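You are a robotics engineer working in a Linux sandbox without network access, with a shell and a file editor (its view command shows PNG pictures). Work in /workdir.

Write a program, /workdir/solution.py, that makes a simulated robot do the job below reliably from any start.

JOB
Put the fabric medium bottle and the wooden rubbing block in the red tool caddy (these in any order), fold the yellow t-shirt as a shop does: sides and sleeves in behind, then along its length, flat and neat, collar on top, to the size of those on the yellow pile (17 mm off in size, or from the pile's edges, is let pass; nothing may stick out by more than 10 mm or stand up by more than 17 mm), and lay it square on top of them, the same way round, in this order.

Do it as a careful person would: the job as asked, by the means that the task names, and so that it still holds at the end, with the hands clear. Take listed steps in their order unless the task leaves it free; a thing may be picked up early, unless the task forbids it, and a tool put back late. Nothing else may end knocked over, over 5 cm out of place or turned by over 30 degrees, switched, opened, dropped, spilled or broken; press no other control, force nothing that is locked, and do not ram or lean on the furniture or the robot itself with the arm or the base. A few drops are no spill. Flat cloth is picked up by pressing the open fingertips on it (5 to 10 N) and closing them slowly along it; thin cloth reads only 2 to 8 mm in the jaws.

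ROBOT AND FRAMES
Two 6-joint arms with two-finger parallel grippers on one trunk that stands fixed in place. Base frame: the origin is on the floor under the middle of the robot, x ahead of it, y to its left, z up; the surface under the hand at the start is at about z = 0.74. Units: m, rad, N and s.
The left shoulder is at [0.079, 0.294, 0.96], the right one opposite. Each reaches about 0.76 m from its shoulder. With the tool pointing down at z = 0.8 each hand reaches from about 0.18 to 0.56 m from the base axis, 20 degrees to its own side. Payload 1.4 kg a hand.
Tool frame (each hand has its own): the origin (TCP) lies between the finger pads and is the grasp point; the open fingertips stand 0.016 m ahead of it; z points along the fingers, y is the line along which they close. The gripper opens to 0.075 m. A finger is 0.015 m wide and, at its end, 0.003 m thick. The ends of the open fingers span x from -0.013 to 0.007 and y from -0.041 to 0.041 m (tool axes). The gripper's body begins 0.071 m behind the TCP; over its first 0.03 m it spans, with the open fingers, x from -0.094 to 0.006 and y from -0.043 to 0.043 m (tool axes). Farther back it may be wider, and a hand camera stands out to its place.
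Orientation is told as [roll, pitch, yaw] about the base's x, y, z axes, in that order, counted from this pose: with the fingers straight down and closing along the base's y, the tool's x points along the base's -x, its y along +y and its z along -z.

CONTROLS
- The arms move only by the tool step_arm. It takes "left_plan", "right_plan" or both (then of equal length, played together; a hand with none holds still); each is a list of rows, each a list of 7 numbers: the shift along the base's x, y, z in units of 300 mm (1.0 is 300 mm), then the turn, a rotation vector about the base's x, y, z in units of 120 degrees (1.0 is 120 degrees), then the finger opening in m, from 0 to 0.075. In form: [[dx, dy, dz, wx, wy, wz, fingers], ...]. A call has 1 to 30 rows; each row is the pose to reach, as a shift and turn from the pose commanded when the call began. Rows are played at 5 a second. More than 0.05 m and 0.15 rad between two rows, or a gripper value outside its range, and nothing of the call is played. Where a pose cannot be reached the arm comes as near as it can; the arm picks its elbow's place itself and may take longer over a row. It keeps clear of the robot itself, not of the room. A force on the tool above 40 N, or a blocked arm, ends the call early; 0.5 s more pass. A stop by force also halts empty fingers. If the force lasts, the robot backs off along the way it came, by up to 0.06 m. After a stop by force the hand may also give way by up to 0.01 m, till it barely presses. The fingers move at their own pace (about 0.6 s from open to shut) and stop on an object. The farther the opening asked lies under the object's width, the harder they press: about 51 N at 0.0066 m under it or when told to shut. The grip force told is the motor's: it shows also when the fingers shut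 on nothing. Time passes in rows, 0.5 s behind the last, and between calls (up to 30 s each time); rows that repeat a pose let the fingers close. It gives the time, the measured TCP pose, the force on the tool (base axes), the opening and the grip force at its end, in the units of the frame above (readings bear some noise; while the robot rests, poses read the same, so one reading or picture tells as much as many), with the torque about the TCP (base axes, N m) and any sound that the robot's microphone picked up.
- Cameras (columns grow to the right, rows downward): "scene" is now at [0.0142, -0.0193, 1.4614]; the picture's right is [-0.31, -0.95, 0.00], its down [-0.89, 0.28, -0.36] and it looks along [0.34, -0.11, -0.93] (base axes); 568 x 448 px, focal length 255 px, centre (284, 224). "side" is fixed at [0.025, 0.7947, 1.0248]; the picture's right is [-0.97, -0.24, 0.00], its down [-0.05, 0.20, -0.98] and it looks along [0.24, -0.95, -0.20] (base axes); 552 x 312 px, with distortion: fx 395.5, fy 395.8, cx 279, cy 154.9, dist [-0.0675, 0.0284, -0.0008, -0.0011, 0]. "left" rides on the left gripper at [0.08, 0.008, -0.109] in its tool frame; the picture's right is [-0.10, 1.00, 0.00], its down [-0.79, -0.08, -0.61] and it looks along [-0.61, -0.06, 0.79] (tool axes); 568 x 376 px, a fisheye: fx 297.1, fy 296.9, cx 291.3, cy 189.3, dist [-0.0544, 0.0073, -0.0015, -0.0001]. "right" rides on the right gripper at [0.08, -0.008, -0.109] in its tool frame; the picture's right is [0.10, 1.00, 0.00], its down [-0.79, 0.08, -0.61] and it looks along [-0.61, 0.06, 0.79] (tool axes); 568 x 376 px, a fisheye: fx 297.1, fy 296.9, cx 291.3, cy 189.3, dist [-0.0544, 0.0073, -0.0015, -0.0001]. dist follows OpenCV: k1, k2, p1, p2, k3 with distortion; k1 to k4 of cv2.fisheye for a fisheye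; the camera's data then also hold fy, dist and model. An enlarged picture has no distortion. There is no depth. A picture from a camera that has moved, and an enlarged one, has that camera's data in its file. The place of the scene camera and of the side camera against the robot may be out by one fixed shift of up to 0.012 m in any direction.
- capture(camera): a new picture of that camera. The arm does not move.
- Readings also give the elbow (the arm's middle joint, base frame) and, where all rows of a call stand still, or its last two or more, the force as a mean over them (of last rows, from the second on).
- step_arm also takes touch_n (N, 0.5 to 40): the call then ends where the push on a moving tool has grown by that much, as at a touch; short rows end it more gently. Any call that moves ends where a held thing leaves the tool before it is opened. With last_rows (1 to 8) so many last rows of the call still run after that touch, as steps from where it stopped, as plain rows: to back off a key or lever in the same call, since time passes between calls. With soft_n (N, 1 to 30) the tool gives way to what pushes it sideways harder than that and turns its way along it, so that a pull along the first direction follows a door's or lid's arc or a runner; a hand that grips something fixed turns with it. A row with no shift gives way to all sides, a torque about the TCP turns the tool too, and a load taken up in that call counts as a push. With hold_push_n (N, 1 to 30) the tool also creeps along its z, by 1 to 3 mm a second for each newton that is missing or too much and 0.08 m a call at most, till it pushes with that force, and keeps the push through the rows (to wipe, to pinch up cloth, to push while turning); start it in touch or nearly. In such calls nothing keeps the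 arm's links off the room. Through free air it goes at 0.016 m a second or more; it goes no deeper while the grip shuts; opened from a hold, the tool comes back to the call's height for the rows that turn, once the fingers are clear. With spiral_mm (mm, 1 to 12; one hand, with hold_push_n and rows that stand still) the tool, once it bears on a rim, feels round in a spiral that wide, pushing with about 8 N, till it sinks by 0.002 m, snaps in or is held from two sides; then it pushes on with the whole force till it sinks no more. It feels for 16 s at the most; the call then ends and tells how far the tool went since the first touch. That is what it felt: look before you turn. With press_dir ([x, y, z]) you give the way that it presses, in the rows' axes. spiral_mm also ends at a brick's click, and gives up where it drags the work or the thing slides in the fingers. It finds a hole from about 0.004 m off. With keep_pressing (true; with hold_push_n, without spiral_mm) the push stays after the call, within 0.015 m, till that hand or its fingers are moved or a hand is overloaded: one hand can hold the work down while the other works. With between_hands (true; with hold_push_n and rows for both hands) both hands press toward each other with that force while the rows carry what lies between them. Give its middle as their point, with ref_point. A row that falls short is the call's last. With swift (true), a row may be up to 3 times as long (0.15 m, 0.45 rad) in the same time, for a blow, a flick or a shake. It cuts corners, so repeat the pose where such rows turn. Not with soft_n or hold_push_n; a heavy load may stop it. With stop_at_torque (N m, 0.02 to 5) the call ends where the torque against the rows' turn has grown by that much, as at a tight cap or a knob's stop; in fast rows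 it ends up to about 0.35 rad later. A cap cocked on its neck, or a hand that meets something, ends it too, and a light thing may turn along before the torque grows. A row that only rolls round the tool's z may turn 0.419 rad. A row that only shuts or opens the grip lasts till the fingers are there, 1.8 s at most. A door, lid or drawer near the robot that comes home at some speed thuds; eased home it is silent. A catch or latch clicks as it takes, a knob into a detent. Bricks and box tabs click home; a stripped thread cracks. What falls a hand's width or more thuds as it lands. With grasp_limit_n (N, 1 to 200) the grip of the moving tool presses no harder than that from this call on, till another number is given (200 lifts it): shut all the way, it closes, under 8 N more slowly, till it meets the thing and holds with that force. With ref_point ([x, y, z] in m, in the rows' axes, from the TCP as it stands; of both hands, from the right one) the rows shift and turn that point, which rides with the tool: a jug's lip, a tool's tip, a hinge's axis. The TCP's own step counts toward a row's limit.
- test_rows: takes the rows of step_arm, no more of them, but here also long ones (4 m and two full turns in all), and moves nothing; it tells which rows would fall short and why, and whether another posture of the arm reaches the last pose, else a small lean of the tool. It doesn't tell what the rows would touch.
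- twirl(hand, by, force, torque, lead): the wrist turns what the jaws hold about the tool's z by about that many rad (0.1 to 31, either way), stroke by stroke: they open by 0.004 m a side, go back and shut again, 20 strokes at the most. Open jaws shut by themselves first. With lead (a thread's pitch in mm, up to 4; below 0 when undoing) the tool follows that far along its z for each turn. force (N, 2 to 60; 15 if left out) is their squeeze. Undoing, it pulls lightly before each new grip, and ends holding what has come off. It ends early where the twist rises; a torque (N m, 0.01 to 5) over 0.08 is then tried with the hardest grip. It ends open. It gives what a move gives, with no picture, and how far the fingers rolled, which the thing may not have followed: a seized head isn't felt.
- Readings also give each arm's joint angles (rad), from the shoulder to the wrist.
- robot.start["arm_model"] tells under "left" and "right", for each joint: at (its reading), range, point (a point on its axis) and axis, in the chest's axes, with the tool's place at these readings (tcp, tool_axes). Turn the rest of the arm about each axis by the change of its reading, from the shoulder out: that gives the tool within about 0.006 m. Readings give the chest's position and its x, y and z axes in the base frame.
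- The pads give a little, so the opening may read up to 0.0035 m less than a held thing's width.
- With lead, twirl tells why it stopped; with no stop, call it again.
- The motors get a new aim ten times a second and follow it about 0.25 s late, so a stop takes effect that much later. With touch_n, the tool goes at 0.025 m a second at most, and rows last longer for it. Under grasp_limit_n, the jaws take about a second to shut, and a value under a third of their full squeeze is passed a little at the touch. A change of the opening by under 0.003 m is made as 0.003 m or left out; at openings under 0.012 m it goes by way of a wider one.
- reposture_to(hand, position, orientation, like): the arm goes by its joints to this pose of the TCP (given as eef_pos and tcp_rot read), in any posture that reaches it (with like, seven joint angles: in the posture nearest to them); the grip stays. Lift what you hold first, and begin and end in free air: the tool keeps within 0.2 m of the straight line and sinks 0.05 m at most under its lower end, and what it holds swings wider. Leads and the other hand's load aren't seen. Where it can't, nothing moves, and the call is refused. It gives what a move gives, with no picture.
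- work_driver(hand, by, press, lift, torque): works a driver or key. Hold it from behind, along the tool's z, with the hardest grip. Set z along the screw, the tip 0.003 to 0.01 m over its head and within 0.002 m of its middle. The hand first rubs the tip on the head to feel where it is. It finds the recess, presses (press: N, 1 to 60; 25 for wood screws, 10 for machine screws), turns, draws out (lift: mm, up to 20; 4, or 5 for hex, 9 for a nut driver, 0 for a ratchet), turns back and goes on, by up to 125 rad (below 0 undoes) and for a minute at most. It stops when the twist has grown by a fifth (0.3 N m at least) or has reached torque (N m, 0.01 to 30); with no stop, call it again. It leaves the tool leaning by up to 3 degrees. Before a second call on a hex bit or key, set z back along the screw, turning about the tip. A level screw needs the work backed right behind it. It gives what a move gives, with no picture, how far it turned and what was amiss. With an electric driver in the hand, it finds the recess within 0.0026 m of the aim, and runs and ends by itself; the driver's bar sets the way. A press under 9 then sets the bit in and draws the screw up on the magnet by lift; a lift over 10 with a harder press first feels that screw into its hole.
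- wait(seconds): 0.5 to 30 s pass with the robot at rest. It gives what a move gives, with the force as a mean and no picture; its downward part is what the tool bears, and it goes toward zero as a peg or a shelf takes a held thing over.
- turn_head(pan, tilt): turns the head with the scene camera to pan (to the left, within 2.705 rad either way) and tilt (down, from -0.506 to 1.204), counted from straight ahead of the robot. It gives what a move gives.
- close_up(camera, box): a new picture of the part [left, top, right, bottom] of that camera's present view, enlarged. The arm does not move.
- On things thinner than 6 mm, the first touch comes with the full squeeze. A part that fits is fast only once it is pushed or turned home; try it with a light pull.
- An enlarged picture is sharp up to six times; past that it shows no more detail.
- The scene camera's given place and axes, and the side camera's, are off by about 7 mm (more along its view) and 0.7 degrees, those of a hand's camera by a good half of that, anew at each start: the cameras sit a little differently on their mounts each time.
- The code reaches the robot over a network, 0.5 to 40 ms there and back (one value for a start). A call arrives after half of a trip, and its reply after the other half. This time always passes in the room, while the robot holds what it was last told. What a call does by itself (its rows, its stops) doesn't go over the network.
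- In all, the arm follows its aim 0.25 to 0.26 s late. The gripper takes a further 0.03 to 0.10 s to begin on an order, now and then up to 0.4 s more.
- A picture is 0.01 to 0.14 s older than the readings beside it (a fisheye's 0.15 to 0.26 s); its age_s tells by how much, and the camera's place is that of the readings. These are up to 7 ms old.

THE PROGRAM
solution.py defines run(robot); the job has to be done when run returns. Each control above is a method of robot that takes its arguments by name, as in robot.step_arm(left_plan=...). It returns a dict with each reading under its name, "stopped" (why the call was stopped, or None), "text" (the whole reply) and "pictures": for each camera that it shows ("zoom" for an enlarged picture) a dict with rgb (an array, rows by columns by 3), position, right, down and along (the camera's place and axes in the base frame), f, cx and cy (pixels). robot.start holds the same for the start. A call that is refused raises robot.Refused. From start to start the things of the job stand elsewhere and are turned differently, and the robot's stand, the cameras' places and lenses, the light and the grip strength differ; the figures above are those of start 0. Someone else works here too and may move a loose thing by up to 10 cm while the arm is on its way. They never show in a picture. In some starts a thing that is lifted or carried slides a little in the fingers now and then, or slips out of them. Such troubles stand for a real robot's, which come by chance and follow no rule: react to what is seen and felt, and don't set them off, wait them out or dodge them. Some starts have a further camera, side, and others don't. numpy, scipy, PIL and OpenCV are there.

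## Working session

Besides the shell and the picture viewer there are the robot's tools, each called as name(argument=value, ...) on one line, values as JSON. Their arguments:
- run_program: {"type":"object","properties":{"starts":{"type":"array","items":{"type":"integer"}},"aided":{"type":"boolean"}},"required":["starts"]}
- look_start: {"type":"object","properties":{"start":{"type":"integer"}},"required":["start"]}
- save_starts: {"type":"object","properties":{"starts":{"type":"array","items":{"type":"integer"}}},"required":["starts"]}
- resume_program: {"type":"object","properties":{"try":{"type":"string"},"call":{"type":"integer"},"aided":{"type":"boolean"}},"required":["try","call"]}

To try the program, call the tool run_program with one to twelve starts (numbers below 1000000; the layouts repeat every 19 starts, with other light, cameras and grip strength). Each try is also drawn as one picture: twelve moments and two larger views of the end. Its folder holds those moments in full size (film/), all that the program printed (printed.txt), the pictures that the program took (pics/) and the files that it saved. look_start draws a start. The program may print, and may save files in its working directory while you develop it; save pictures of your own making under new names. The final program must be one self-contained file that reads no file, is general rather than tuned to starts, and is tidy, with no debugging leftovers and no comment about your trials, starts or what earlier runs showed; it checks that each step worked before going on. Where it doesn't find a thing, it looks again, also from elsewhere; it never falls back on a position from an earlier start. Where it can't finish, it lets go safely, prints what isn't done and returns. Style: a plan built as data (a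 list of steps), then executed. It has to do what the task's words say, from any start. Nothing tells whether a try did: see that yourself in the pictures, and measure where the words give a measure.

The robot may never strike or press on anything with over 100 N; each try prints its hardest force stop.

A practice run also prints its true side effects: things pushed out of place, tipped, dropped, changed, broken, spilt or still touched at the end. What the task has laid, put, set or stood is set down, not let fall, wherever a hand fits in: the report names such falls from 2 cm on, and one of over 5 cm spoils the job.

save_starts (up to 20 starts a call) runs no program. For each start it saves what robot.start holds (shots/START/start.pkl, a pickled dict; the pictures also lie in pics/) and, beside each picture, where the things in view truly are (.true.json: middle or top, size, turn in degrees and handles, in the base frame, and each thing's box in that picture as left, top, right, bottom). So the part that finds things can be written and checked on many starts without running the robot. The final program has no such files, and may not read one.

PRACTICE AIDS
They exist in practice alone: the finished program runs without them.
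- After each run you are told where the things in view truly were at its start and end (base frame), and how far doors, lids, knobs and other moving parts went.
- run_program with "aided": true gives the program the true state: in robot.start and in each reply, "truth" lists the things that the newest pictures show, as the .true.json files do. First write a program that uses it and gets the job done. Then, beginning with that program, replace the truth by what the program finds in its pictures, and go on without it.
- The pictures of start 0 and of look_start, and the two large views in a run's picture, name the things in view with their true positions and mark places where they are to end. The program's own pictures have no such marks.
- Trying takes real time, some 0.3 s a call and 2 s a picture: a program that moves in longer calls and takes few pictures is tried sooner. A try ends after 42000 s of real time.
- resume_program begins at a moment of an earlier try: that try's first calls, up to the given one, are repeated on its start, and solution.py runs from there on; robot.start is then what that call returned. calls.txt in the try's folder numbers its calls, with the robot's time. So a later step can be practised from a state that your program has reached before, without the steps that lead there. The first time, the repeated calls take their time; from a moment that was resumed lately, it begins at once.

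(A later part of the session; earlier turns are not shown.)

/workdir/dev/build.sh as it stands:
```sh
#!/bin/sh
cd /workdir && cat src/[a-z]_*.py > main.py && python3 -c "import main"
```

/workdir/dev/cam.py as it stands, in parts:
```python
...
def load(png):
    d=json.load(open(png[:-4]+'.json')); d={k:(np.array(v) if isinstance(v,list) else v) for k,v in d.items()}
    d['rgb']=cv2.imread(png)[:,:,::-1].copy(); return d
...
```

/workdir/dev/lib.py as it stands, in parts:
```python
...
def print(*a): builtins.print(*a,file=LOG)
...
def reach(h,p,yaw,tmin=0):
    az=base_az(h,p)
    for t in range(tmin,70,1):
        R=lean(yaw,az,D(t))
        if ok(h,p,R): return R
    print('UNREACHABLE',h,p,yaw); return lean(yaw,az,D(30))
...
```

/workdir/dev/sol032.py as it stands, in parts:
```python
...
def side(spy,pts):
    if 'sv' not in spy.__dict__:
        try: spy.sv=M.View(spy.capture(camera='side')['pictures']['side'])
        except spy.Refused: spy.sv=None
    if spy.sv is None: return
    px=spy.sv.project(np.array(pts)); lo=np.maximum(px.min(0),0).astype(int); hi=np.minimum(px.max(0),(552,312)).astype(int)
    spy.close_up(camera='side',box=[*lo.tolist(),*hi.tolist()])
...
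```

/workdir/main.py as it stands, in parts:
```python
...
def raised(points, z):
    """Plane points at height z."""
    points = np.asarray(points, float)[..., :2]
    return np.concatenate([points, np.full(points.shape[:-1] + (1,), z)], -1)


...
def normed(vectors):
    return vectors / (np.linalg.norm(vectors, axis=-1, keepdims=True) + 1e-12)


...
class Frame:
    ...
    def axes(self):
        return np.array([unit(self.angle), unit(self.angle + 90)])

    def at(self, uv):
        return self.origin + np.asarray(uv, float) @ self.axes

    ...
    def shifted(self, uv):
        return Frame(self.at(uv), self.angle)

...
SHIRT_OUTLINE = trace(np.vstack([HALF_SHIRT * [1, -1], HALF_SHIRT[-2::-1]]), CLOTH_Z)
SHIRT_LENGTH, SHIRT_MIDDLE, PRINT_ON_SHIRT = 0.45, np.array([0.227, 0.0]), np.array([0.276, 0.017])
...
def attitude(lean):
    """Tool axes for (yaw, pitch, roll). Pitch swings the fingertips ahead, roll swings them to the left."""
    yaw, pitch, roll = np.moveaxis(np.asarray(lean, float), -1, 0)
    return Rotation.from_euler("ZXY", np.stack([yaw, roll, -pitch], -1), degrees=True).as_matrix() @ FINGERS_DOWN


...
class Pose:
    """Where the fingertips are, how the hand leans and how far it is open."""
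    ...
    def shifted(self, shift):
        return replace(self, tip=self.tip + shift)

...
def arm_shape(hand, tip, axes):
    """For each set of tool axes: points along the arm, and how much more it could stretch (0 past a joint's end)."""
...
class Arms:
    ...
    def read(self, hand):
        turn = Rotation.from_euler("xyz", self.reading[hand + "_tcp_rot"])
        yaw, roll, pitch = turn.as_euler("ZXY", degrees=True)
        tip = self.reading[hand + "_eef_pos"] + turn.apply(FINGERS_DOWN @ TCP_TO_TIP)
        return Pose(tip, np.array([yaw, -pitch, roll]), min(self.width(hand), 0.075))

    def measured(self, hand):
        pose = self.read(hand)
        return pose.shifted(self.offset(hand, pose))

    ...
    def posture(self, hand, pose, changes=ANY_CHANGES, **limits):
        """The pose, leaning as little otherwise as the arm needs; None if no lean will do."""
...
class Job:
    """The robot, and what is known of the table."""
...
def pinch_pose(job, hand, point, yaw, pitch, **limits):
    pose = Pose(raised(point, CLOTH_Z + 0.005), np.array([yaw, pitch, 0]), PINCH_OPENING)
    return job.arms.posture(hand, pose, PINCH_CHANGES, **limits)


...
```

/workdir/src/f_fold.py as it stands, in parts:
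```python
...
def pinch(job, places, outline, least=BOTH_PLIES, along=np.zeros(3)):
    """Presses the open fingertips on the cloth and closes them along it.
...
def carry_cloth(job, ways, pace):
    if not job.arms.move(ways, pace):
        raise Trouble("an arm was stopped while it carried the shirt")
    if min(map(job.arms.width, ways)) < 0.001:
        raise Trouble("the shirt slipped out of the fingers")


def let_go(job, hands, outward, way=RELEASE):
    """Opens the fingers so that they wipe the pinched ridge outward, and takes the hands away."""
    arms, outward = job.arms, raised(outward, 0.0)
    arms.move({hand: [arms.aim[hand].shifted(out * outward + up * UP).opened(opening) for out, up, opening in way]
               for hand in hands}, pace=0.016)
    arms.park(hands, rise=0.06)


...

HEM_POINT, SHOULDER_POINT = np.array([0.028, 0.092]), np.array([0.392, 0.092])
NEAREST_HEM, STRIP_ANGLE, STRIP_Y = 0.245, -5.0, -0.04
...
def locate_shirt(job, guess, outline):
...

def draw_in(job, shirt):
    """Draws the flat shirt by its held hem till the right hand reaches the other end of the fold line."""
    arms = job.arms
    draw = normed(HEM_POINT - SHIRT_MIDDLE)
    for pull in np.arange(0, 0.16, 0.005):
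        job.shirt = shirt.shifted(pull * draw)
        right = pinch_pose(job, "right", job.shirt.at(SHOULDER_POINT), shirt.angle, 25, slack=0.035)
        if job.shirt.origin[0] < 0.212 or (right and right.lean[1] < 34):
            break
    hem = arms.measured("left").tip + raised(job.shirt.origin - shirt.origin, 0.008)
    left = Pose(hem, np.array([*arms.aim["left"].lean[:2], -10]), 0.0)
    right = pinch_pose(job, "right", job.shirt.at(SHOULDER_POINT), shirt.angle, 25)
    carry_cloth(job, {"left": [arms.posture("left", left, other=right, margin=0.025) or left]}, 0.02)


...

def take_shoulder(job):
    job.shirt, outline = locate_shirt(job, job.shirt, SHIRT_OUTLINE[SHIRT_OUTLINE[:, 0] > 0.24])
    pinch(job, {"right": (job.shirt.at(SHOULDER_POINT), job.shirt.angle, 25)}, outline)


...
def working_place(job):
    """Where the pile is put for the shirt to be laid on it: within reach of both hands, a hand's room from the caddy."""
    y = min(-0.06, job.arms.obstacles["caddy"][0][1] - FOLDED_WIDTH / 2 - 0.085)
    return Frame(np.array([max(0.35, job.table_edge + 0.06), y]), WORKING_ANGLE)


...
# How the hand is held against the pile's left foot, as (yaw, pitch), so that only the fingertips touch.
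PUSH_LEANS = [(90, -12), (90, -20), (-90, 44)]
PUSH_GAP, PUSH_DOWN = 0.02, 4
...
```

```bash
cd /workdir; cat dev/harness.py; cat dev/sol032.py; cat dev/sol031.py
```

```text
"""dev wrapper: logs every call, pickles the job after each step, can resume."""
import sys,os,re,time,pickle,builtins,traceback,shutil,inspect
import numpy as np
sys.path.insert(0,'/workdir')
shutil.copy('/workdir/main.py','main_used.py')
import main as M
np.set_printoptions(precision=4,suppress=True,linewidth=200)
LOG=open('log.txt','a',buffering=1)
def log(*a): builtins.print(*a,file=LOG)
M.print=log
START=int(re.findall(r'start(\d+)',os.getcwd())[0])
class Spy:
    def __init__(s,robot): s.r=robot; s.Refused=robot.Refused; s.start=robot.start; s.n=0; s.t0=time.time(); s.job=None; s.T={}; s.pend=None; s.note(robot.start)
    def note(s,r):
        for t in r.get('truth') or []:
            n=t['name']
            if 'folded' in n: n='pile' if t['centre'][2]>0.76 else 'pile0'
            s.T[n]=t
    def flush(s):
        if s.pend:
            tag,hs,r=s.pend; s.pend=None; a=s.job.arms
            for h in hs:
                m=a.measured(h)
                log(f"{tag} {h[0].upper()} p={m.tip} e={np.round((m.tip-a.aim[h].tip)*1000).astype(int)} lean={np.round(m.lean).astype(int)} F={r[h+'_wrist_force']} w={r[h+'_width']} g={r[h+'_gripper_force']}")
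            extra=[t for t in r['text'].split('\n') if not t.startswith(('clock','left_','right_','chest','head')) and 'joints allow' not in t and not t.startswith('stops so far')]
            if extra or r['stopped']: log('    !',r['stopped'],extra)
    def __getattr__(s,name):
        f=getattr(s.r,name)
        def g(**kw):
            s.flush()
            r=f(**kw); s.n+=1; s.note(r)
            st=[x.function for x in inspect.stack(0) if x.filename.endswith('main.py') and x.function not in('play','<genexpr>','<dictcomp>')]
            tag=f"#{s.n} t={r.get('clock')} rt={time.time()-s.t0:.0f} {'<'.join(st[:2])}"
            if name=='step_arm':
                hs=[h for h in M.HANDS if h+'_plan' in kw]; s.pend=(tag+f" n={len(kw[hs[0]+'_plan'])}",hs,r)
            elif name=='test_rows':
                if 'fall short' in r['text']: log(tag,'TEST',r['text'][:300])
            else: log(tag,name,kw)
            return r
        return g
def wrap(name):
    f=getattr(M,name)
    def g(*a,**k):
        r=f(*a,**k)
        d=r
        if name in('measure_shirt','measure_packet'): d=(a[0].shirt,r[0])
        if name=='register': d=((r.motion*[1000,1000,1000,57,57,57]).round(1),r.matched)
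        log('   >',name,d); return r
    setattr(M,name,g)
for n in 'register see_pile find_caddy measure_packet measure_shirt look_for hover_over'.split():
    if hasattr(M,n): wrap(n)
def truth(spy,tag=''):
    for k in('yellow t-shirt','pile','pile0'):
        if k in spy.T: log('TRUTH',tag,k,{a:b for a,b in spy.T[k].items() if a not in('name','box','size','foot_top_z')})
def drive(robot,steps=None,resume=None,after=None):
    spy=Spy(robot); job=M.Job(spy); spy.job=job
    if resume:
        d=pickle.load(open(resume,'rb')); spy.n=d.pop('n'); job.__dict__.update(d); job.robot=spy; job.arms.robot=spy
    for k,(name,action,*args) in enumerate(M.PLAN):
        if steps is not None and k not in steps: continue
        log('=====',k,name)
        try: action(job,*args)
        except Exception as e:
            spy.flush(); log('FAILED',traceback.format_exc()); print('FAILED at',k,repr(e))
            try:
                job.arms.grip(M.HANDS,0.03); job.arms.park(); job.look((0.17,0.75,-0.5,0.2)); truth(spy)
            except Exception: log(traceback.format_exc())
            return job
        spy.flush(); log('errors',{h:np.r_[e[:3]*1000,np.degrees(e[3:])].round(1) for h,e in job.arms.errors.items()}); truth(spy,'(last seen)')
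        job.robot=job.arms.robot=None
        pickle.dump(dict(job.__dict__,n=spy.n),open(f'state{k}.pkl','wb')); job.robot=job.arms.robot=spy
        log('saved',k,'at call',spy.n)
        if after: after(k,job,spy)
    return job
import sys; sys.path.insert(0,'/workdir/dev')
from harness import *
def side(spy,pts):
    if 'sv' not in spy.__dict__:
        try: spy.sv=M.View(spy.capture(camera='side')['pictures']['side'])
        except spy.Refused: spy.sv=None
    if spy.sv is None: return
    px=spy.sv.project(np.array(pts)); lo=np.maximum(px.min(0),0).astype(int); hi=np.minimum(px.max(0),(552,312)).astype(int)
    spy.close_up(camera='side',box=[*lo.tolist(),*hi.tolist()])
def hook(job,tag):
    spy=job.robot; log('HOOK',tag)
    y=-.07; a,b=(.44,.76) if tag in('pushed','pinched') else (.2,.66) if tag=='over' else (.2,.52)
    side(spy,[(a,y+.1,.73),(b,y+.1,.73),(a,y-.1,.88),(b,y-.1,.88)])
    if tag in('folded','done','laid'): job.look((.17,.55,y-.17,y+.17))
    spy.wait(seconds=.5); truth(spy,tag)
M.Job.hook=hook
def run(robot):
    drive(robot,steps=[7,8,9],resume=f'/workdir/runs/031_start{START}/state6.pkl')
import sys; sys.path.insert(0,'/workdir/dev')
from harness import *
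def side(spy,pts):
    if 'sv' not in spy.__dict__:
        try: spy.sv=M.View(spy.capture(camera='side')['pictures']['side'])
        except spy.Refused: spy.sv=None
    if spy.sv is None: return
    px=spy.sv.project(np.array(pts)); lo=np.maximum(px.min(0),0).astype(int); hi=np.minimum(px.max(0),(552,312)).astype(int)
    spy.close_up(camera='side',box=[*lo.tolist(),*hi.tolist()])
def hook(job,tag):
    spy=job.robot; log('HOOK',tag); n0=spy.n
    y=-.3 if tag in('over','laid','opened','done') else -.09
    if tag not in('hung','draped'): side(spy,[(.2,y,.72),(.7 if tag=='reversal' else .55,y,.72),(.2,y,1.0 if tag in('up','back','lifted','over','reversal') else .88)])
    if tag in('folded','done','laid','reversal','hung','draped'): job.look((0.17,0.72 if y>-.2 else .55,y-.19,y+.17))
    if tag in('reversal',): spy.capture(camera='left')
    if tag in('pinched',): spy.capture(camera='left'); spy.capture(camera='right')
    spy.wait(seconds=.5); truth(spy,tag)
M.Job.hook=hook
def run(robot):
    drive(robot,steps=range(9))
```

```bash
cd /workdir; cat dev/dry.py dev/dry_stubs.py; cat dev/an51.py; cat dev/om.py; cat dev/hk.py; cat dev/lg.sh; nproc; free -g
```

```text
"""kinematic dry run of the cloth steps with vision stubbed"""
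import sys,pickle,time; sys.path[:0]=['/workdir/dev','/workdir']
import numpy as np, main as M
from main import *
np.set_printoptions(precision=3,suppress=True,linewidth=190)
XY=[(.193,-.14),(.243,-.19),(.293,-.29),(.193,-.19),(.343,-.14),(.193,-.19),(.243,-.14),(.293,-.19),(.293,-.24),(.343,-.19),(.243,-.19),(.243,-.24),(.193,-.24),(.343,-.14),(.293,-.29),(.243,-.24),(.293,-.14),(.193,-.24),(.193,-.09)]
P=[(.338,-.506,10),(.424,-.567,-5),(.425,-.682,3),(.321,-.572,14),(.444,-.469,-2),(.379,-.571,-4),(.395,-.537,-5),(.44,-.583,-4),(.416,-.618,8),(.498,-.587,1),(.368,-.542,-5),(.406,-.611,10),(.345,-.611,5),(.501,-.533,5),(.483,-.669,-10),(.394,-.614,-16),(.391,-.537,-1),(.324,-.644,5),(.404,-.485,-1)]
LAY={k:XY[k]+P[k] for k in range(19)}; LAY[98]=(.343,-.24,.51,-.64,8); LAY[99]=(.293,-.29,.49,-.69,-12)
V='-v' in sys.argv; Q='-q' in sys.argv
class Mock:
    class Refused(Exception): pass
    def __init__(s):
        s.start=pickle.load(open('/workdir/shots/0/start.pkl','rb')); s.st=dict(s.start,stopped=None,text=''); s.t=0; s.reset()
    def reset(s): s.stat=dict(slackL=9,slackR=9,gap=9,room=9,turn=0)
    def pose(s,h):
        turn=Rotation.from_euler('xyz',s.st[h+'_tcp_rot']).as_matrix()@FINGERS_DOWN
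        return np.array(s.st[h+'_eef_pos'])+turn@TCP_TO_TIP,turn
    def test_rows(s,**k): return {'text':'every row is in reach'}
    def reposture_to(s,hand,position,orientation,like):
        s.st[hand+'_eef_pos']=np.array(position); s.st[hand+'_tcp_rot']=np.array(orientation); s.cmd.pop(hand,None); return dict(s.st)
    cmd={}
    def step_arm(s,**kw):
        hs=[h for h in HANDS if h+'_plan' in kw]; base={h:(np.array(s.st[h+'_eef_pos'])-s.cmd.pop(h,0)*UP,Rotation.from_euler('xyz',s.st[h+'_tcp_rot'])) for h in hs}
        n=len(kw[hs[0]+'_plan'])
        for i in range(n):
            for h in hs:
                r=kw[h+'_plan'][i]; p=base[h][0]+np.array(r[:3])*.3; R=Rotation.from_rotvec(np.array(r[3:6])*np.radians(120))*base[h][1]
                prev=np.array(kw[h+'_plan'][i-1]) if i else np.zeros(7)
                assert np.linalg.norm(np.array(r[:3])-prev[:3])*.3<.05,(h,i)
                turn=(R*Rotation.from_euler('xyz',s.st[h+'_tcp_rot']).inv()).magnitude(); assert turn<.15,turn
                s.st[h+'_eef_pos']=p; s.st[h+'_tcp_rot']=R.as_euler('xyz'); s.st[h+'_width']=max(r[6],.003); s.st[h+'_wrist_force']=[0,0,12]
                if 'hold_push_n' in kw: s.st[h+'_eef_pos']=p+((job.pile_top+.003 if action.__name__ in('fetch_pile',) else .7475)-s.pose(h)[0][2])*UP; s.cmd[h]=.006
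            sh={h:arm_shape(h,s.pose(h)[0],s.pose(h)[1][None]) for h in HANDS}
            gap=(np.linalg.norm(sh['left'][0][0][:,None]-sh['right'][0][0],axis=2)-ARM_ROOM-ARM_ROOM[:,None]).min()
            room=min((np.linalg.norm((q:=sh[h][0][0][-len(PART_ROOM):])-np.clip(q,lo,hi),axis=1)-PART_ROOM).min() for h in HANDS for nm,(lo,hi) in [*job.arms.obstacles.items(),('p',PLATFORM)] if nm!='pile')
            for k,v in dict(slackL=sh['left'][1][0],slackR=sh['right'][1][0],gap=gap,room=room).items(): s.stat[k]=min(s.stat[k],round(float(v),3))
            if V and (i%3==2 or i==n-1 or min(sh[h][1][0] for h in hs)<.005):
                job.arms.reading=s.st; print('   ',*[f"{h[0]} {job.arms.measured(h).tip} {job.arms.measured(h).lean.round()} {s.st[h+'_width']:.3f}" for h in hs],round(gap,3),round(room,3),[round(float(sh[h][1][0]),3) for h in hs])
        s.t+=n*.2+.5; return dict(s.st)
M.print=lambda *a:None
exec(open('/workdir/dev/dry_stubs.py').read())
for k in [int(a) for a in sys.argv[1:] if a[0]!='-'] or LAY:
    x0,yc,px,py,pa=LAY[k]; m=Mock(); job=Job(m); job.arms.park(rise=0)
    job.shirt=Frame(np.array([x0,yc]),0.); job.table_edge=x0-.045; job.pile_home=Frame(np.array([px,py]),pa); job.set_pile(job.pile_home,PILE_Z)
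    job.arms.obstacles['wall']=((-1,-2,0),(2,yc-.542,2)); job.avoid('caddy',np.array([x0+.155,yc+.385])+CORNERS*CADDY_SIZE,.78)
    job.avoid('bottle',np.array([x0+.105,yc+.393])+CORNERS*.024,.844)
    job.sight=lambda *a:None; job.hook=lambda *a:None
    print('==',k,LAY[k])
    for name,action,*a in PLAN[3:]:
        m.reset(); t0=m.t; c0=time.process_time()
        if V: print(name)
        try: action(job,*a)
        except Trouble as e: print('  TROUBLE',name,e); break
        st=m.stat
        if not Q or min(st['slackL'],st['slackR'])<.012 or st['gap']<-.005 or st['room']<-.003:
            print(f'  {action.__name__:15s} t={m.t-t0:.0f} cpu={time.process_time()-c0:.1f}',m.stat,*([job.pile.origin,round(job.pile.angle)] if 'pile' in action.__name__ else [job.arms.aim[h].tip for h in HANDS]+[job.arms.aim[h].lean.round() for h in HANDS] if 'take' in action.__name__ else []))
E0=np.zeros((0,5))
M.locate_shirt=lambda job,g,o:(g,None); M.see_pile=lambda job,near:Frame(near,job.pile.angle if np.allclose(near,job.pile.origin) else job.shirt.angle)
def ms(job): job.marks=np.array([(0,0),(-.174,.017)]); return .184,E0
def mp(job): job.packet_length=.23; job.packet_edges=E0
M.measure_strip=ms; M.measure_packet=mp; M.near_end=lambda job:E0; M.pile_view=lambda job:None; M.fit_outline=lambda *a,**k:None
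M.find_collar=lambda view,g,z:g.origin
M.see_print=lambda job,near,z:(job.pile,None)
import sys,pickle; sys.path[:0]=['/workdir/dev','/workdir']
from om import *
import main as M
for s in '1,2,4,10,13,18'.split(','):
    d=pickle.load(open(f'/workdir/runs/031_start{s}/state6.pkl','rb'))
    job=M.Job.__new__(M.Job); job.__dict__.update(d)
    f=[p for p,e in pics('031',s) if e[0]=='7' and e[3:]==('close_up','scene')][0]
    job.look=lambda box: job.scene_view(load(f))
    L,_=M.measure_packet(job)
    t=[l for l in open(f'/workdir/runs/031_start{s}/log.txt') if l.startswith('TRUTH folded yellow')][0]
    print(s,job.shirt,round(L,3),'neck',job.shirt.at((-.0156,0)).round(3),t[t.index('neck'):].strip())
"""om.py RUN starts pattern(function name in log of close_up) nth box z cell cols: ortho views of the scene close-ups taken by a function in a step"""
import sys,glob,re; sys.path.insert(0,'/workdir/dev'); sys.path.insert(0,'/workdir')
from cam import load
from main import *
def pics(run,s):
    d=f'/workdir/runs/{run}_start{s}'
    ps=sorted(f for f in glob.glob(d+'/pics/*.png') if not f.split('/')[-1].startswith('000'))
    ev=[];tag=None;step=None
    for l in open(d+'/log.txt'):
        if l.startswith('====='): step=l.split()[1]
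        if l.startswith('HOOK'): tag=l.split()[1]
        m=re.search(r"rt=\d+ (\S*) (capture|close_up) \{'camera': '(\w+)'",l)
        if m: ev.append((step,tag,*m.groups()))
        if " wait {" in l: tag=None
    return list(zip(ps[len(ps)-len(ev):],ev))
def ortho(f,box,z,cell,label=''):
    p=load(f); v=View(p)
    g=np.stack(np.meshgrid(np.arange(box[1],box[0],-cell),np.arange(box[3],box[2],-cell),indexing='ij'),-1)
    px=(v.project(raised(g,z))-.5).astype(np.float32)
    im=cv2.remap(np.ascontiguousarray(p['rgb']),px[...,0],px[...,1],cv2.INTER_LINEAR)
    for x in np.arange(np.ceil(box[0]*20)/20,box[1],.05):
        for y in np.arange(np.ceil(box[2]*20)/20,box[3],.05): cv2.circle(im,(int((box[3]-y)/cell),int((box[1]-x)/cell)),1,(255,255,255),-1)
    cv2.putText(im,label,(3,14),0,.5,(255,255,255),1)
    return im
def sheet(ims,cols):
    ims=ims+[ims[0]*0]*(-len(ims)%cols)
    cv2.imwrite('/workdir/dev/t.png',np.vstack([np.hstack(ims[i:i+cols]) for i in range(0,len(ims),cols)])[...,::-1])
if __name__=='__main__':
    run,starts,keys,box,z,cell,cols=sys.argv[1:8]; ims=[]
    for s in starts.split(','):
        P=pics(run,s)
        for key in keys.split(','):   # step number (its first close-up) or hook tag
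            f=[p for p,e in P if e[3:]==('close_up','scene') and (e[0]==key and e[1] is None or e[1]==key)]
            if f: ims.append(ortho(f[0],eval(box),float(z),float(cell),f'{s}:{key}'))
    sheet(ims,int(cols))
"""hk.py RUN starts tag[,tag] kinds cols cellw : sheet of the pictures taken in hooks. kinds: s(ide) t(op) l r"""
import sys,glob,json,re,os
run,starts,tags,kinds,cols,w=sys.argv[1:7]
out=[]
for s in starts.split(','):
    d=f'/workdir/runs/{run}_start{s}'
    pics=sorted(f for f in glob.glob(d+'/pics/*.png') if not f.split('/')[-1].startswith('000'))
    ev=[];tag=None
    for l in open(d+'/log.txt'):
        if l.startswith('HOOK'): tag=l.split()[1]
        m=re.search(r" (capture|close_up) \{'camera': '(\w+)'",l)
        if m: ev.append((tag,m.group(1),m.group(2)))
        if " wait {" in l: tag=None
    pics=pics[len(pics)-len(ev):]
    for t in tags.split(','):
        for k in kinds:
            want={'s':('close_up','side'),'t':('close_up','scene'),'l':('capture','left'),'r':('capture','right')}[k]
            out+=[p for p,e in zip(pics,ev) if e==(t,*want)][-1:]
os.system(f'python3 /workdir/dev/sheet.py {cols} {w} '+' '.join(out))
#!/bin/sh
# lg.sh RUN START FROMSTEP [TOSTEP]
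awk -v a=$3 -v b=${4:-99} '/^=====/{k=$2} k>=a&&k<=b' /workdir/runs/$1_start$2/log.txt | grep -v "None ..stops so far\|^saved\|^  File\|^    [a-z^]\|Traceback\|TRUTH.*pile0" | sed -e 's/rt=[0-9]* //' -e 's/array//g' -e 's/t=None //' -e "s/ {'camera.*//" -e 's/\[".*//' -e 's/  */ /g' | cut -c1-${W:-150}
2
               total        used        free      shared  buff/cache   available
Mem:               3           0           3           0           0           3
Swap:              0           0           0
```

```bash
cd /workdir; sh dev/build.sh; cat > dev/an60.py <<'EOF'
import sys; sys.path[:0]=['/workdir/dev','/workdir']
import numpy as np, main as M
from main import *
np.set_printoptions(precision=3,suppress=True,linewidth=190)
for y in (-.06,-.08,-.10,-.12):
  for x in (.35,.38):
    for lean in [(87,-12,0),(87,-20,0),(70,-12,0),(-93,44,0),(87,0,0)]:
        tip=np.array([x,y+.112,.75])
        pts,spare=arm_shape('right',tip,attitude([lean]))
        print(x,y,lean,spare.round(3),end=' | ')
    print()
EOF
python3 dev/an60.py; python3 dev/dry.py 1 2 4 10
```

```text
0.35 -0.06 (87, -12, 0) [0.] | 0.35 -0.06 (87, -20, 0) [-0.] | 0.35 -0.06 (70, -12, 0) [-0.] | 0.35 -0.06 (-93, 44, 0) [-0.] | 0.35 -0.06 (87, 0, 0) [0.044] | 
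0.38 -0.06 (87, -12, 0) [-0.] | 0.38 -0.06 (87, -20, 0) [-0.] | 0.38 -0.06 (70, -12, 0) [-0.] | 0.38 -0.06 (-93, 44, 0) [-0.] | 0.38 -0.06 (87, 0, 0) [0.026] | 
0.35 -0.08 (87, -12, 0) [0.018] | 0.35 -0.08 (87, -20, 0) [-0.] | 0.35 -0.08 (70, -12, 0) [0.006] | 0.35 -0.08 (-93, 44, 0) [-0.] | 0.35 -0.08 (87, 0, 0) [0.06] | 
0.38 -0.08 (87, -12, 0) [0.] | 0.38 -0.08 (87, -20, 0) [-0.] | 0.38 -0.08 (70, -12, 0) [-0.] | 0.38 -0.08 (-93, 44, 0) [-0.] | 0.38 -0.08 (87, 0, 0) [0.041] | 
0.35 -0.1 (87, -12, 0) [0.034] | 0.35 -0.1 (87, -20, 0) [0.] | 0.35 -0.1 (70, -12, 0) [0.022] | 0.35 -0.1 (-93, 44, 0) [-0.] | 0.35 -0.1 (87, 0, 0) [0.076] | 
0.38 -0.1 (87, -12, 0) [0.016] | 0.38 -0.1 (87, -20, 0) [-0.] | 0.38 -0.1 (70, -12, 0) [0.003] | 0.38 -0.1 (-93, 44, 0) [-0.] | 0.38 -0.1 (87, 0, 0) [0.056] | 
0.35 -0.12 (87, -12, 0) [0.05] | 0.35 -0.12 (87, -20, 0) [0.023] | 0.35 -0.12 (70, -12, 0) [0.037] | 0.35 -0.12 (-93, 44, 0) [0.] | 0.35 -0.12 (87, 0, 0) [0.091] | 
0.38 -0.12 (87, -12, 0) [0.031] | 0.38 -0.12 (87, -20, 0) [0.] | 0.38 -0.12 (70, -12, 0) [0.017] | 0.38 -0.12 (-93, 44, 0) [-0.] | 0.38 -0.12 (87, 0, 0) [0.071] | 
== 1 (0.243, -0.19, 0.424, -0.567, -5)
  take_hem        t=9 cpu=0.2 {'slackL': 0.045, 'slackR': 0.095, 'gap': 0.139, 'room': 0.004, 'turn': 0} [ 0.257 -0.092  0.751] [ 0.42 -0.42  1.28] [  0.   0. -10.] [-15.  80.   0.]
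  take_shoulder   t=8 cpu=0.1 {'slackL': 0.112, 'slackR': 0.023, 'gap': 0.025, 'room': 0.009, 'turn': 0} [ 0.257 -0.092  0.751] [ 0.621 -0.092  0.742] [  0.   0. -10.] [ 0. 31.  0.]
  fold_sides      t=18 cpu=2.5 {'slackL': 0.023, 'slackR': 0.022, 'gap': 0.005, 'room': 0.006, 'turn': 0}
  fold_length     t=21 cpu=1.6 {'slackL': 0.022, 'slackR': 0.023, 'gap': 0.04, 'room': 0.0, 'turn': 0}
  push_shirt_out  t=14 cpu=0.5 {'slackL': 0.172, 'slackR': 0.021, 'gap': 0.344, 'room': 0.021, 'turn': 0}
  fetch_pile      t=17 cpu=0.4 {'slackL': 0.172, 'slackR': 0.023, 'gap': 0.302, 'room': 0.062, 'turn': 0} [ 0.35 -0.06] -3
  lay_on_pile     t=21 cpu=1.1 {'slackL': 0.022, 'slackR': 0.097, 'gap': 0.026, 'room': 0.0, 'turn': 0} [ 0.35 -0.06] -3
  TROUBLE slide the pile back to its place the hand does not get beside the pile
== 2 (0.293, -0.29, 0.425, -0.682, 3)
  take_hem        t=25 cpu=0.8 {'slackL': 0.022, 'slackR': 0.095, 'gap': 0.091, 'room': 0.001, 'turn': 0} [ 0.285 -0.181  0.753] [ 0.42 -0.42  1.28] [ 42. -10. -10.] [-15.  80.   0.]
  take_shoulder   t=8 cpu=0.1 {'slackL': 0.064, 'slackR': 0.022, 'gap': 0.025, 'room': 0.036, 'turn': 0} [ 0.285 -0.181  0.753] [ 0.649 -0.181  0.742] [ 42. -10. -10.] [ 0. 31.  0.]
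  fold_sides      t=18 cpu=1.9 {'slackL': 0.023, 'slackR': 0.022, 'gap': 0.004, 'room': 0.007, 'turn': 0}
  fold_length     t=21 cpu=0.8 {'slackL': 0.022, 'slackR': 0.024, 'gap': 0.024, 'room': 0.002, 'turn': 0}
  push_shirt_out  t=14 cpu=0.2 {'slackL': 0.171, 'slackR': 0.019, 'gap': 0.364, 'room': 0.04, 'turn': 0}
  fetch_pile      t=17 cpu=0.3 {'slackL': 0.171, 'slackR': 0.024, 'gap': 0.359, 'room': 0.022, 'turn': 0} [ 0.35  -0.147] -3
  lay_on_pile     t=22 cpu=0.9 {'slackL': 0.023, 'slackR': 0.097, 'gap': 0.014, 'room': -0.002, 'turn': 0} [ 0.35  -0.147] -3
  return_pile     t=36 cpu=0.7 {'slackL': 0.171, 'slackR': 0.036, 'gap': 0.206, 'room': -0.002, 'turn': 0} [ 0.425 -0.682] 3
== 4 (0.343, -0.14, 0.444, -0.469, -2)
  take_hem        t=10 cpu=0.5 {'slackL': 0.022, 'slackR': 0.095, 'gap': 0.236, 'room': 0.007, 'turn': 0} [0.239 0.013 0.751] [ 0.42 -0.42  1.28] [  0.   0. -10.] [-15.  80.   0.]
  take_shoulder   t=9 cpu=0.2 {'slackL': 0.205, 'slackR': 0.025, 'gap': 0.026, 'room': 0.009, 'turn': 0} [0.239 0.013 0.751] [0.603 0.013 0.744] [  0.   0. -10.] [ 0. 41.  0.]
  fold_sides      t=19 cpu=2.2 {'slackL': 0.023, 'slackR': 0.022, 'gap': 0.004, 'room': 0.001, 'turn': 0}
  fold_length     t=22 cpu=1.1 {'slackL': 0.022, 'slackR': 0.022, 'gap': 0.047, 'room': 0.004, 'turn': 0}
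  push_shirt_out  t=14 cpu=0.2 {'slackL': 0.172, 'slackR': 0.023, 'gap': 0.366, 'room': 0.028, 'turn': 0}
  fetch_pile      t=16 cpu=0.2 {'slackL': 0.172, 'slackR': 0.051, 'gap': 0.306, 'room': 0.08, 'turn': 0} [ 0.358 -0.06 ] -3
  lay_on_pile     t=21 cpu=0.6 {'slackL': 0.022, 'slackR': 0.092, 'gap': 0.027, 'room': 0.0, 'turn': 0} [ 0.358 -0.06 ] -3
  TROUBLE slide the pile back to its place the hand does not get beside the pile
== 10 (0.243, -0.19, 0.368, -0.542, -5)
  take_hem        t=9 cpu=0.1 {'slackL': 0.045, 'slackR': 0.095, 'gap': 0.139, 'room': 0.004, 'turn': 0} [ 0.257 -0.092  0.751] [ 0.42 -0.42  1.28] [  0.   0. -10.] [-15.  80.   0.]
  take_shoulder   t=8 cpu=0.1 {'slackL': 0.112, 'slackR': 0.023, 'gap': 0.025, 'room': 0.009, 'turn': 0} [ 0.257 -0.092  0.751] [ 0.621 -0.092  0.742] [  0.   0. -10.] [ 0. 31.  0.]
  fold_sides      t=18 cpu=1.7 {'slackL': 0.023, 'slackR': 0.022, 'gap': 0.005, 'room': 0.006, 'turn': 0}
  fold_length     t=21 cpu=1.2 {'slackL': 0.022, 'slackR': 0.023, 'gap': 0.04, 'room': 0.0, 'turn': 0}
  push_shirt_out  t=14 cpu=0.4 {'slackL': 0.172, 'slackR': 0.021, 'gap': 0.344, 'room': 0.021, 'turn': 0}
  fetch_pile      t=17 cpu=0.5 {'slackL': 0.172, 'slackR': 0.08, 'gap': 0.302, 'room': 0.074, 'turn': 0} [ 0.35 -0.06] -3
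  lay_on_pile     t=21 cpu=1.3 {'slackL': 0.022, 'slackR': 0.097, 'gap': 0.026, 'room': 0.0, 'turn': 0} [ 0.35 -0.06] -3
  TROUBLE slide the pile back to its place the hand does not get beside the pile
```

```bash
cd /workdir; cat > dev/an61.py <<'EOF'
import sys,pickle; sys.path[:0]=['/workdir/dev','/workdir']
import numpy as np, main as M
from main import *
np.set_printoptions(precision=3,suppress=True,linewidth=190)
class R: start=pickle.load(open('/workdir/shots/0/start.pkl','rb'))
job=Job(R())
print('       ',*[f'{x:9.3f}' for x in np.arange(.22,.38,.02)])
for y in np.arange(-.02,-.22,-.02):
    print(f'{y:7.3f}',end=' ')
    for x in np.arange(.22,.38,.02):
        p=pinch_pose(job,'left',np.array([x,y]),0,0)
        print('   --    ' if p is None else f'{p.lean[0]:4.0f},{p.lean[1]:4.0f}',end=' ')
    print()
EOF
python3 dev/an61.py; W=170 dev/lg.sh 031 2 3 4 | head -60
```

```text
            0.220     0.240     0.260     0.280     0.300     0.320     0.340     0.360
 -0.020    0,   0    0,   0    0,   0    0,   0    0,   0    0,   0    0,   0    0,   0 
 -0.040    0,   0    0,   0    0,   0    0,   0    0,   0    0,   0    0,   0    0,   0 
 -0.060    0,   0    0,   0    0,   0    0,   0    0,   0    0,   0    0,   0    0,   0 
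 -0.080    0,   0    0,   0    0,   0    0,   0    0,   0    0,   0    0,   0    0,   0 
 -0.100    0,   0    0,   0    0,   0    0,   0    0,   0    0,   0    0,   2    0,   6 
 -0.120    0,   0    0,   0    0,   0    0,   0    0,   0    0,   2    0,   8    0,  12 
 -0.140    0,   0    0,   0    0,   0    0,   0    0,   6    0,  10    0,  14    0,  18 
 -0.160    0,   0    0,   0   12,   0   24,   2  -30,  12   -6,  16   -6,  20   -6,  24 
 -0.180   12,   0   24,   0   36,   0   42,  -6  -36,  16  -24,  20   -6,  28   -6,  30 
 -0.200   30, -12   36, -12   42, -14   48, -14  -42,  20  -30,  24  -12,  32  -12,  34 
===== 3 take the shirt by the hem
#66 look<locate_shirt close_up
 > register (([ 0.2, -0. , 0. , -0. , -0. , -0. ]), 1446)
#68 t=76.5 move<approach n=17 L p=[ 0.3225 -0.202 0.8128] e=[-3 -1 3] lean=[-31 24 -1] F=[-6.4, 11.1, -1.4] w=0.0445 g=0.0
#69 sight<home_in capture
 > register (([ 2.5, -2.1, -1.3, -0.7, -0.4, 1.4]), 800)
#71 t=77.6 move<approach n=2 L p=[ 0.3313 -0.1962 0.7867] e=[3 4 2] lean=[-30 22 0] F=[-4.1, 11.4, 0.3] w=0.0445 g=0.1
#72 t=78.6 press_on<pinch n=2 L p=[ 0.3284 -0.1947 0.7611] e=[0 5 6] lean=[-30 22 -1] F=[0.5, -1.8, 6.9] w=0.0445 g=0.0
misses {'left': ([0.0038, 0.0039, 0. ])}
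#73 t=79.7 touch_down<press_on n=3 L p=[ 0.3291 -0.197 0.7467] e=[1 3 6] lean=[-30 22 -2] F=[-0.8, 1.4, 9.2] w=0.0445 g=0.0
#74 t=85.3 grip<pinch n=1 L p=[ 0.3321 -0.2024 0.7468] e=[ 4 -2 6] lean=[-30 24 -3] F=[0.8, -2.6, 8.2] w=0.0043 g=6.2
#76 t=86.8 move<carry_cloth n=4 L p=[ 0.2909 -0.174 0.7476] e=[ 4 7 -7] lean=[-30 12 -23] F=[4.6, -6.6, -1.5] w=0.0041 g=5.6
errors {'left': ([ 1.7, -10.8, -7.9, 0.1, -0.3, -0.6, 0.7, -2.5, 1.2]), 'right': ([ 6.9, -5.9, 0.1, -0.2, 0. , 0.2, 2. , -0.7, 1.1])}
TRUTH (last seen) yellow t-shirt {'centre': [0.487, -0.27, 0.743], 'corners': [[0.254, -0.118, 0.747], [0.261, -0.418, 0.751], [0.601, -0.523, 0.743], [0.594, -0.022, 0.7
TRUTH (last seen) pile {'centre': [0.425, -0.682, 0.771], 'yaw': -87.0, 'tilt': 0}
===== 4 take the shirt by the shoulder
#77 look<locate_shirt close_up
 > register (([-0.7, 13.6, 0. , -0. , -0. , -1. ]), 664)
#79 t=91.1 move<approach n=15 R p=[ 0.6444 -0.1795 0.8121] e=[-3 4 2] lean=[ 1 33 1] F=[-6.1, -1.9, 1.7] w=0.045 g=0.0
#80 sight<home_in capture
 > register (([ 3.3, 0.6, 1.7, -0.3, -0.3, -0.1]), 708)
#82 t=92.2 move<approach n=2 R p=[ 0.6531 -0.184 0.7879] e=[2 3 2] lean=[ 1 31 0] F=[-14.0, -3.5, 0.3] w=0.045 g=0.1
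#83 t=93.2 press_on<pinch n=2 R p=[ 0.6471 -0.186 0.7563] e=[-4 1 0] lean=[ 1 30 0] F=[-4.7, -2.0, 1.6] w=0.045 g=0.0
#84 t=94.3 touch_down<press_on n=3 R p=[ 0.6491 -0.1858 0.7494] e=[-2 1 6] lean=[ 1 30 0] F=[-4.2, -1.1, 4.1] w=0.045 g=0.1
misses {'right': ([ 0.0028, -0.0021, 0. ])}
#85 t=95.5 touch_down<press_on n=3 R p=[ 0.6505 -0.1852 0.7482] e=[-1 1 6] lean=[ 1 31 0] F=[-3.4, -0.5, 9.0] w=0.045 g=0.1
#86 t=97.2 grip<pinch n=1 R p=[ 0.6556 -0.1838 0.7484] e=[5 3 6] lean=[ 1 32 0] F=[-11.8, -2.8, 8.7] w=0.0035 g=51.6
errors {'left': ([ 1.7, -10.8, -7.9, 0.1, -0.3, -0.6, 0.7, -2.5, 1.2]), 'right': ([ 8.6, -2.9, 0.3, -0.3, -0. , 0.1, 2. , -0.5, 0.8])}
TRUTH (last seen) yellow t-shirt {'centre': [0.494, -0.261, 0.743], 'corners': [[0.255, -0.121, 0.747], [0.27, -0.422, 0.751], [0.621, -0.497, 0.742], [0.603, -0.036, 0.7
TRUTH (last seen) pile {'centre': [0.425, -0.682, 0.771], 'yaw': -87.0, 'tilt': 0}
```

```bash
cd /workdir; cp -r src dev/src_033; python3 - <<'EOF'
import re
p='src/f_fold.py'; s=open(p).read()
a=s.index('def draw_in(job, shirt):'); b=s.index('def take_shoulder(job):')
s=s[:a]+'''def hem_in_reach(job):
    """Whether the left hand can pinch the hem with its fingers square to the fold line, and with some reach to spare."""
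    pose = pinch_pose(job, "left", job.shirt.at(HEM_POINT) + (0, -0.006), job.shirt.angle, 0)
    return pose is not None and abs(pose.lean[0] - job.shirt.angle) < 15


def shoulder_in_reach(job):
    pose = pinch_pose(job, "right", job.shirt.at(SHOULDER_POINT), job.shirt.angle, 25, slack=0.035)
    return pose is not None and pose.lean[1] < 34


def pinch_and_draw(job, point, in_reach, beyond=0.0):
    """Pinches the flat shirt with the left hand and draws it, away from its middle, till it is in reach."""
    arms = job.arms
    shirt, outline = locate_shirt(job, job.shirt, SHIRT_OUTLINE)
    pinch(job, {"left": (shirt.at(point), shirt.angle, 0)}, outline)
    way = normed(point - SHIRT_MIDDLE)
    for pull in np.arange(0, 0.16, 0.005):
        job.shirt = shirt.shifted(pull * way)
        if job.shirt.origin[0] < 0.212 or in_reach(job):
            break
    job.shirt = job.shirt.shifted(beyond * way)
    left = Pose(arms.measured("left").tip + raised(job.shirt.origin - shirt.origin, 0.008),
                np.array([*arms.aim["left"].lean[:2], -10]), 0.0)
    right = pinch_pose(job, "right", job.shirt.at(SHOULDER_POINT), shirt.angle, 25)
    carry_cloth(job, {"left": [arms.posture("left", left, other=right, margin=0.025) or left]}, 0.02)


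def take_hem(job):
    """Pinches the left fold line at the hem. A shirt that lies too far to the right is first drawn by its side."""
    if not hem_in_reach(job):
        pinch_and_draw(job, SIDE_POINT, hem_in_reach, beyond=0.015)
        let_go(job, ["left"], job.shirt.axes[1])
    pinch_and_draw(job, HEM_POINT, shoulder_in_reach)


'''+s[b:]
s=s.replace('HEM_POINT, SHOULDER_POINT = np.array([0.028, 0.092]), np.array([0.392, 0.092])','HEM_POINT, SHOULDER_POINT, SIDE_POINT = np.array([(0.028, 0.092), (0.392, 0.092), (0.13, 0.135)])')
s=s.replace('y = min(-0.06, job','y = min(-0.09, job')
s=s.replace('PUSH_LEANS = [(90, -12), (90, -20), (-90, 44)]','PUSH_LEANS = [(90, -12), (90, -20), (-90, 44), (90, -6), (90, 0)]')
open(p,'w').write(s)
EOF
sh dev/build.sh; python3 dev/dry.py -q; python3 dev/dry.py 2 11 9
```

```text
== 0 (0.193, -0.14, 0.338, -0.506, 10)
== 1 (0.243, -0.19, 0.424, -0.567, -5)
== 2 (0.293, -0.29, 0.425, -0.682, 3)
== 3 (0.193, -0.19, 0.321, -0.572, 14)
== 4 (0.343, -0.14, 0.444, -0.469, -2)
== 5 (0.193, -0.19, 0.379, -0.571, -4)
== 6 (0.243, -0.14, 0.395, -0.537, -5)
== 7 (0.293, -0.19, 0.44, -0.583, -4)
== 8 (0.293, -0.24, 0.416, -0.618, 8)
== 9 (0.343, -0.19, 0.498, -0.587, 1)
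== 10 (0.243, -0.19, 0.368, -0.542, -5)
== 11 (0.243, -0.24, 0.406, -0.611, 10)
== 12 (0.193, -0.24, 0.345, -0.611, 5)
== 13 (0.343, -0.14, 0.501, -0.533, 5)
== 14 (0.293, -0.29, 0.483, -0.669, -10)
== 15 (0.243, -0.24, 0.394, -0.614, -16)
== 16 (0.293, -0.14, 0.391, -0.537, -1)
== 17 (0.193, -0.24, 0.324, -0.644, 5)
== 18 (0.193, -0.09, 0.404, -0.485, -1)
== 98 (0.343, -0.24, 0.51, -0.64, 8)
== 99 (0.293, -0.29, 0.49, -0.69, -12)
== 2 (0.293, -0.29, 0.425, -0.682, 3)
  take_hem        t=24 cpu=0.6 {'slackL': 0.021, 'slackR': 0.095, 'gap': 0.114, 'room': 0.005, 'turn': 0} [ 0.27  -0.131  0.751] [ 0.42 -0.42  1.28] [  0.   0. -13.] [-15.  80.   0.]
  take_shoulder   t=8 cpu=0.1 {'slackL': 0.084, 'slackR': 0.022, 'gap': 0.023, 'room': 0.008, 'turn': 0} [ 0.27  -0.131  0.751] [ 0.634 -0.131  0.742] [  0.   0. -13.] [ 0. 31.  0.]
  fold_sides      t=18 cpu=2.0 {'slackL': 0.023, 'slackR': 0.022, 'gap': 0.005, 'room': 0.008, 'turn': 0}
  fold_length     t=21 cpu=0.9 {'slackL': 0.022, 'slackR': 0.024, 'gap': 0.025, 'room': 0.002, 'turn': 0}
  push_shirt_out  t=14 cpu=0.4 {'slackL': 0.171, 'slackR': 0.019, 'gap': 0.364, 'room': 0.04, 'turn': 0}
  fetch_pile      t=17 cpu=0.4 {'slackL': 0.171, 'slackR': 0.024, 'gap': 0.359, 'room': 0.022, 'turn': 0} [ 0.35  -0.147] -3
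  lay_on_pile     t=22 cpu=1.2 {'slackL': 0.023, 'slackR': 0.097, 'gap': 0.014, 'room': -0.002, 'turn': 0} [ 0.35  -0.147] -3
  return_pile     t=36 cpu=1.3 {'slackL': 0.171, 'slackR': 0.036, 'gap': 0.206, 'room': -0.002, 'turn': 0} [ 0.425 -0.682] 3
== 11 (0.243, -0.24, 0.406, -0.611, 10)
  take_hem        t=9 cpu=0.3 {'slackL': 0.023, 'slackR': 0.095, 'gap': 0.104, 'room': 0.0, 'turn': 0} [ 0.271 -0.148  0.751] [ 0.42 -0.42  1.28] [  0.  -2. -16.] [-15.  80.   0.]
  take_shoulder   t=8 cpu=0.2 {'slackL': 0.076, 'slackR': 0.024, 'gap': 0.023, 'room': 0.011, 'turn': 0} [ 0.271 -0.148  0.751] [ 0.635 -0.148  0.742] [  0.  -2. -16.] [ 0. 29.  0.]
  fold_sides      t=18 cpu=3.1 {'slackL': 0.023, 'slackR': 0.022, 'gap': 0.005, 'room': 0.008, 'turn': 0}
  fold_length     t=21 cpu=1.5 {'slackL': 0.022, 'slackR': 0.023, 'gap': 0.04, 'room': 0.0, 'turn': 0}
  push_shirt_out  t=14 cpu=0.4 {'slackL': 0.172, 'slackR': 0.02, 'gap': 0.352, 'room': 0.026, 'turn': 0}
  fetch_pile      t=18 cpu=0.4 {'slackL': 0.172, 'slackR': 0.024, 'gap': 0.334, 'room': 0.074, 'turn': 0} [ 0.35  -0.097] -3
  lay_on_pile     t=21 cpu=1.1 {'slackL': 0.022, 'slackR': 0.097, 'gap': 0.025, 'room': 0.0, 'turn': 0} [ 0.35  -0.097] -3
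  return_pile     t=35 cpu=1.0 {'slackL': 0.172, 'slackR': 0.026, 'gap': 0.181, 'room': 0.004, 'turn': 0} [ 0.406 -0.611] 10
== 9 (0.343, -0.19, 0.498, -0.587, 1)
  take_hem        t=10 cpu=0.4 {'slackL': 0.025, 'slackR': 0.095, 'gap': 0.197, 'room': 0.004, 'turn': 0} [ 0.239 -0.037  0.752] [ 0.42 -0.42  1.28] [ 0.  4. -7.] [-15.  80.   0.]
  take_shoulder   t=8 cpu=0.1 {'slackL': 0.166, 'slackR': 0.022, 'gap': 0.032, 'room': 0.004, 'turn': 0} [ 0.239 -0.037  0.752] [ 0.603 -0.037  0.742] [ 0.  4. -7.] [ 0. 33.  0.]
  fold_sides      t=20 cpu=3.5 {'slackL': 0.022, 'slackR': 0.022, 'gap': 0.004, 'room': 0.002, 'turn': 0}
  fold_length     t=22 cpu=1.9 {'slackL': 0.022, 'slackR': 0.022, 'gap': 0.047, 'room': 0.004, 'turn': 0}
  push_shirt_out  t=14 cpu=0.4 {'slackL': 0.172, 'slackR': 0.027, 'gap': 0.371, 'room': 0.037, 'turn': 0}
  fetch_pile      t=17 cpu=0.4 {'slackL': 0.172, 'slackR': 0.025, 'gap': 0.318, 'room': 0.039, 'turn': 0} [ 0.358 -0.09 ] -3
  lay_on_pile     t=21 cpu=1.1 {'slackL': 0.023, 'slackR': 0.095, 'gap': 0.027, 'room': 0.0, 'turn': 0} [ 0.358 -0.09 ] -3
  return_pile     t=23 cpu=0.8 {'slackL': 0.172, 'slackR': 0.024, 'gap': 0.18, 'room': 0.034, 'turn': 0} [ 0.498 -0.587] 1
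```

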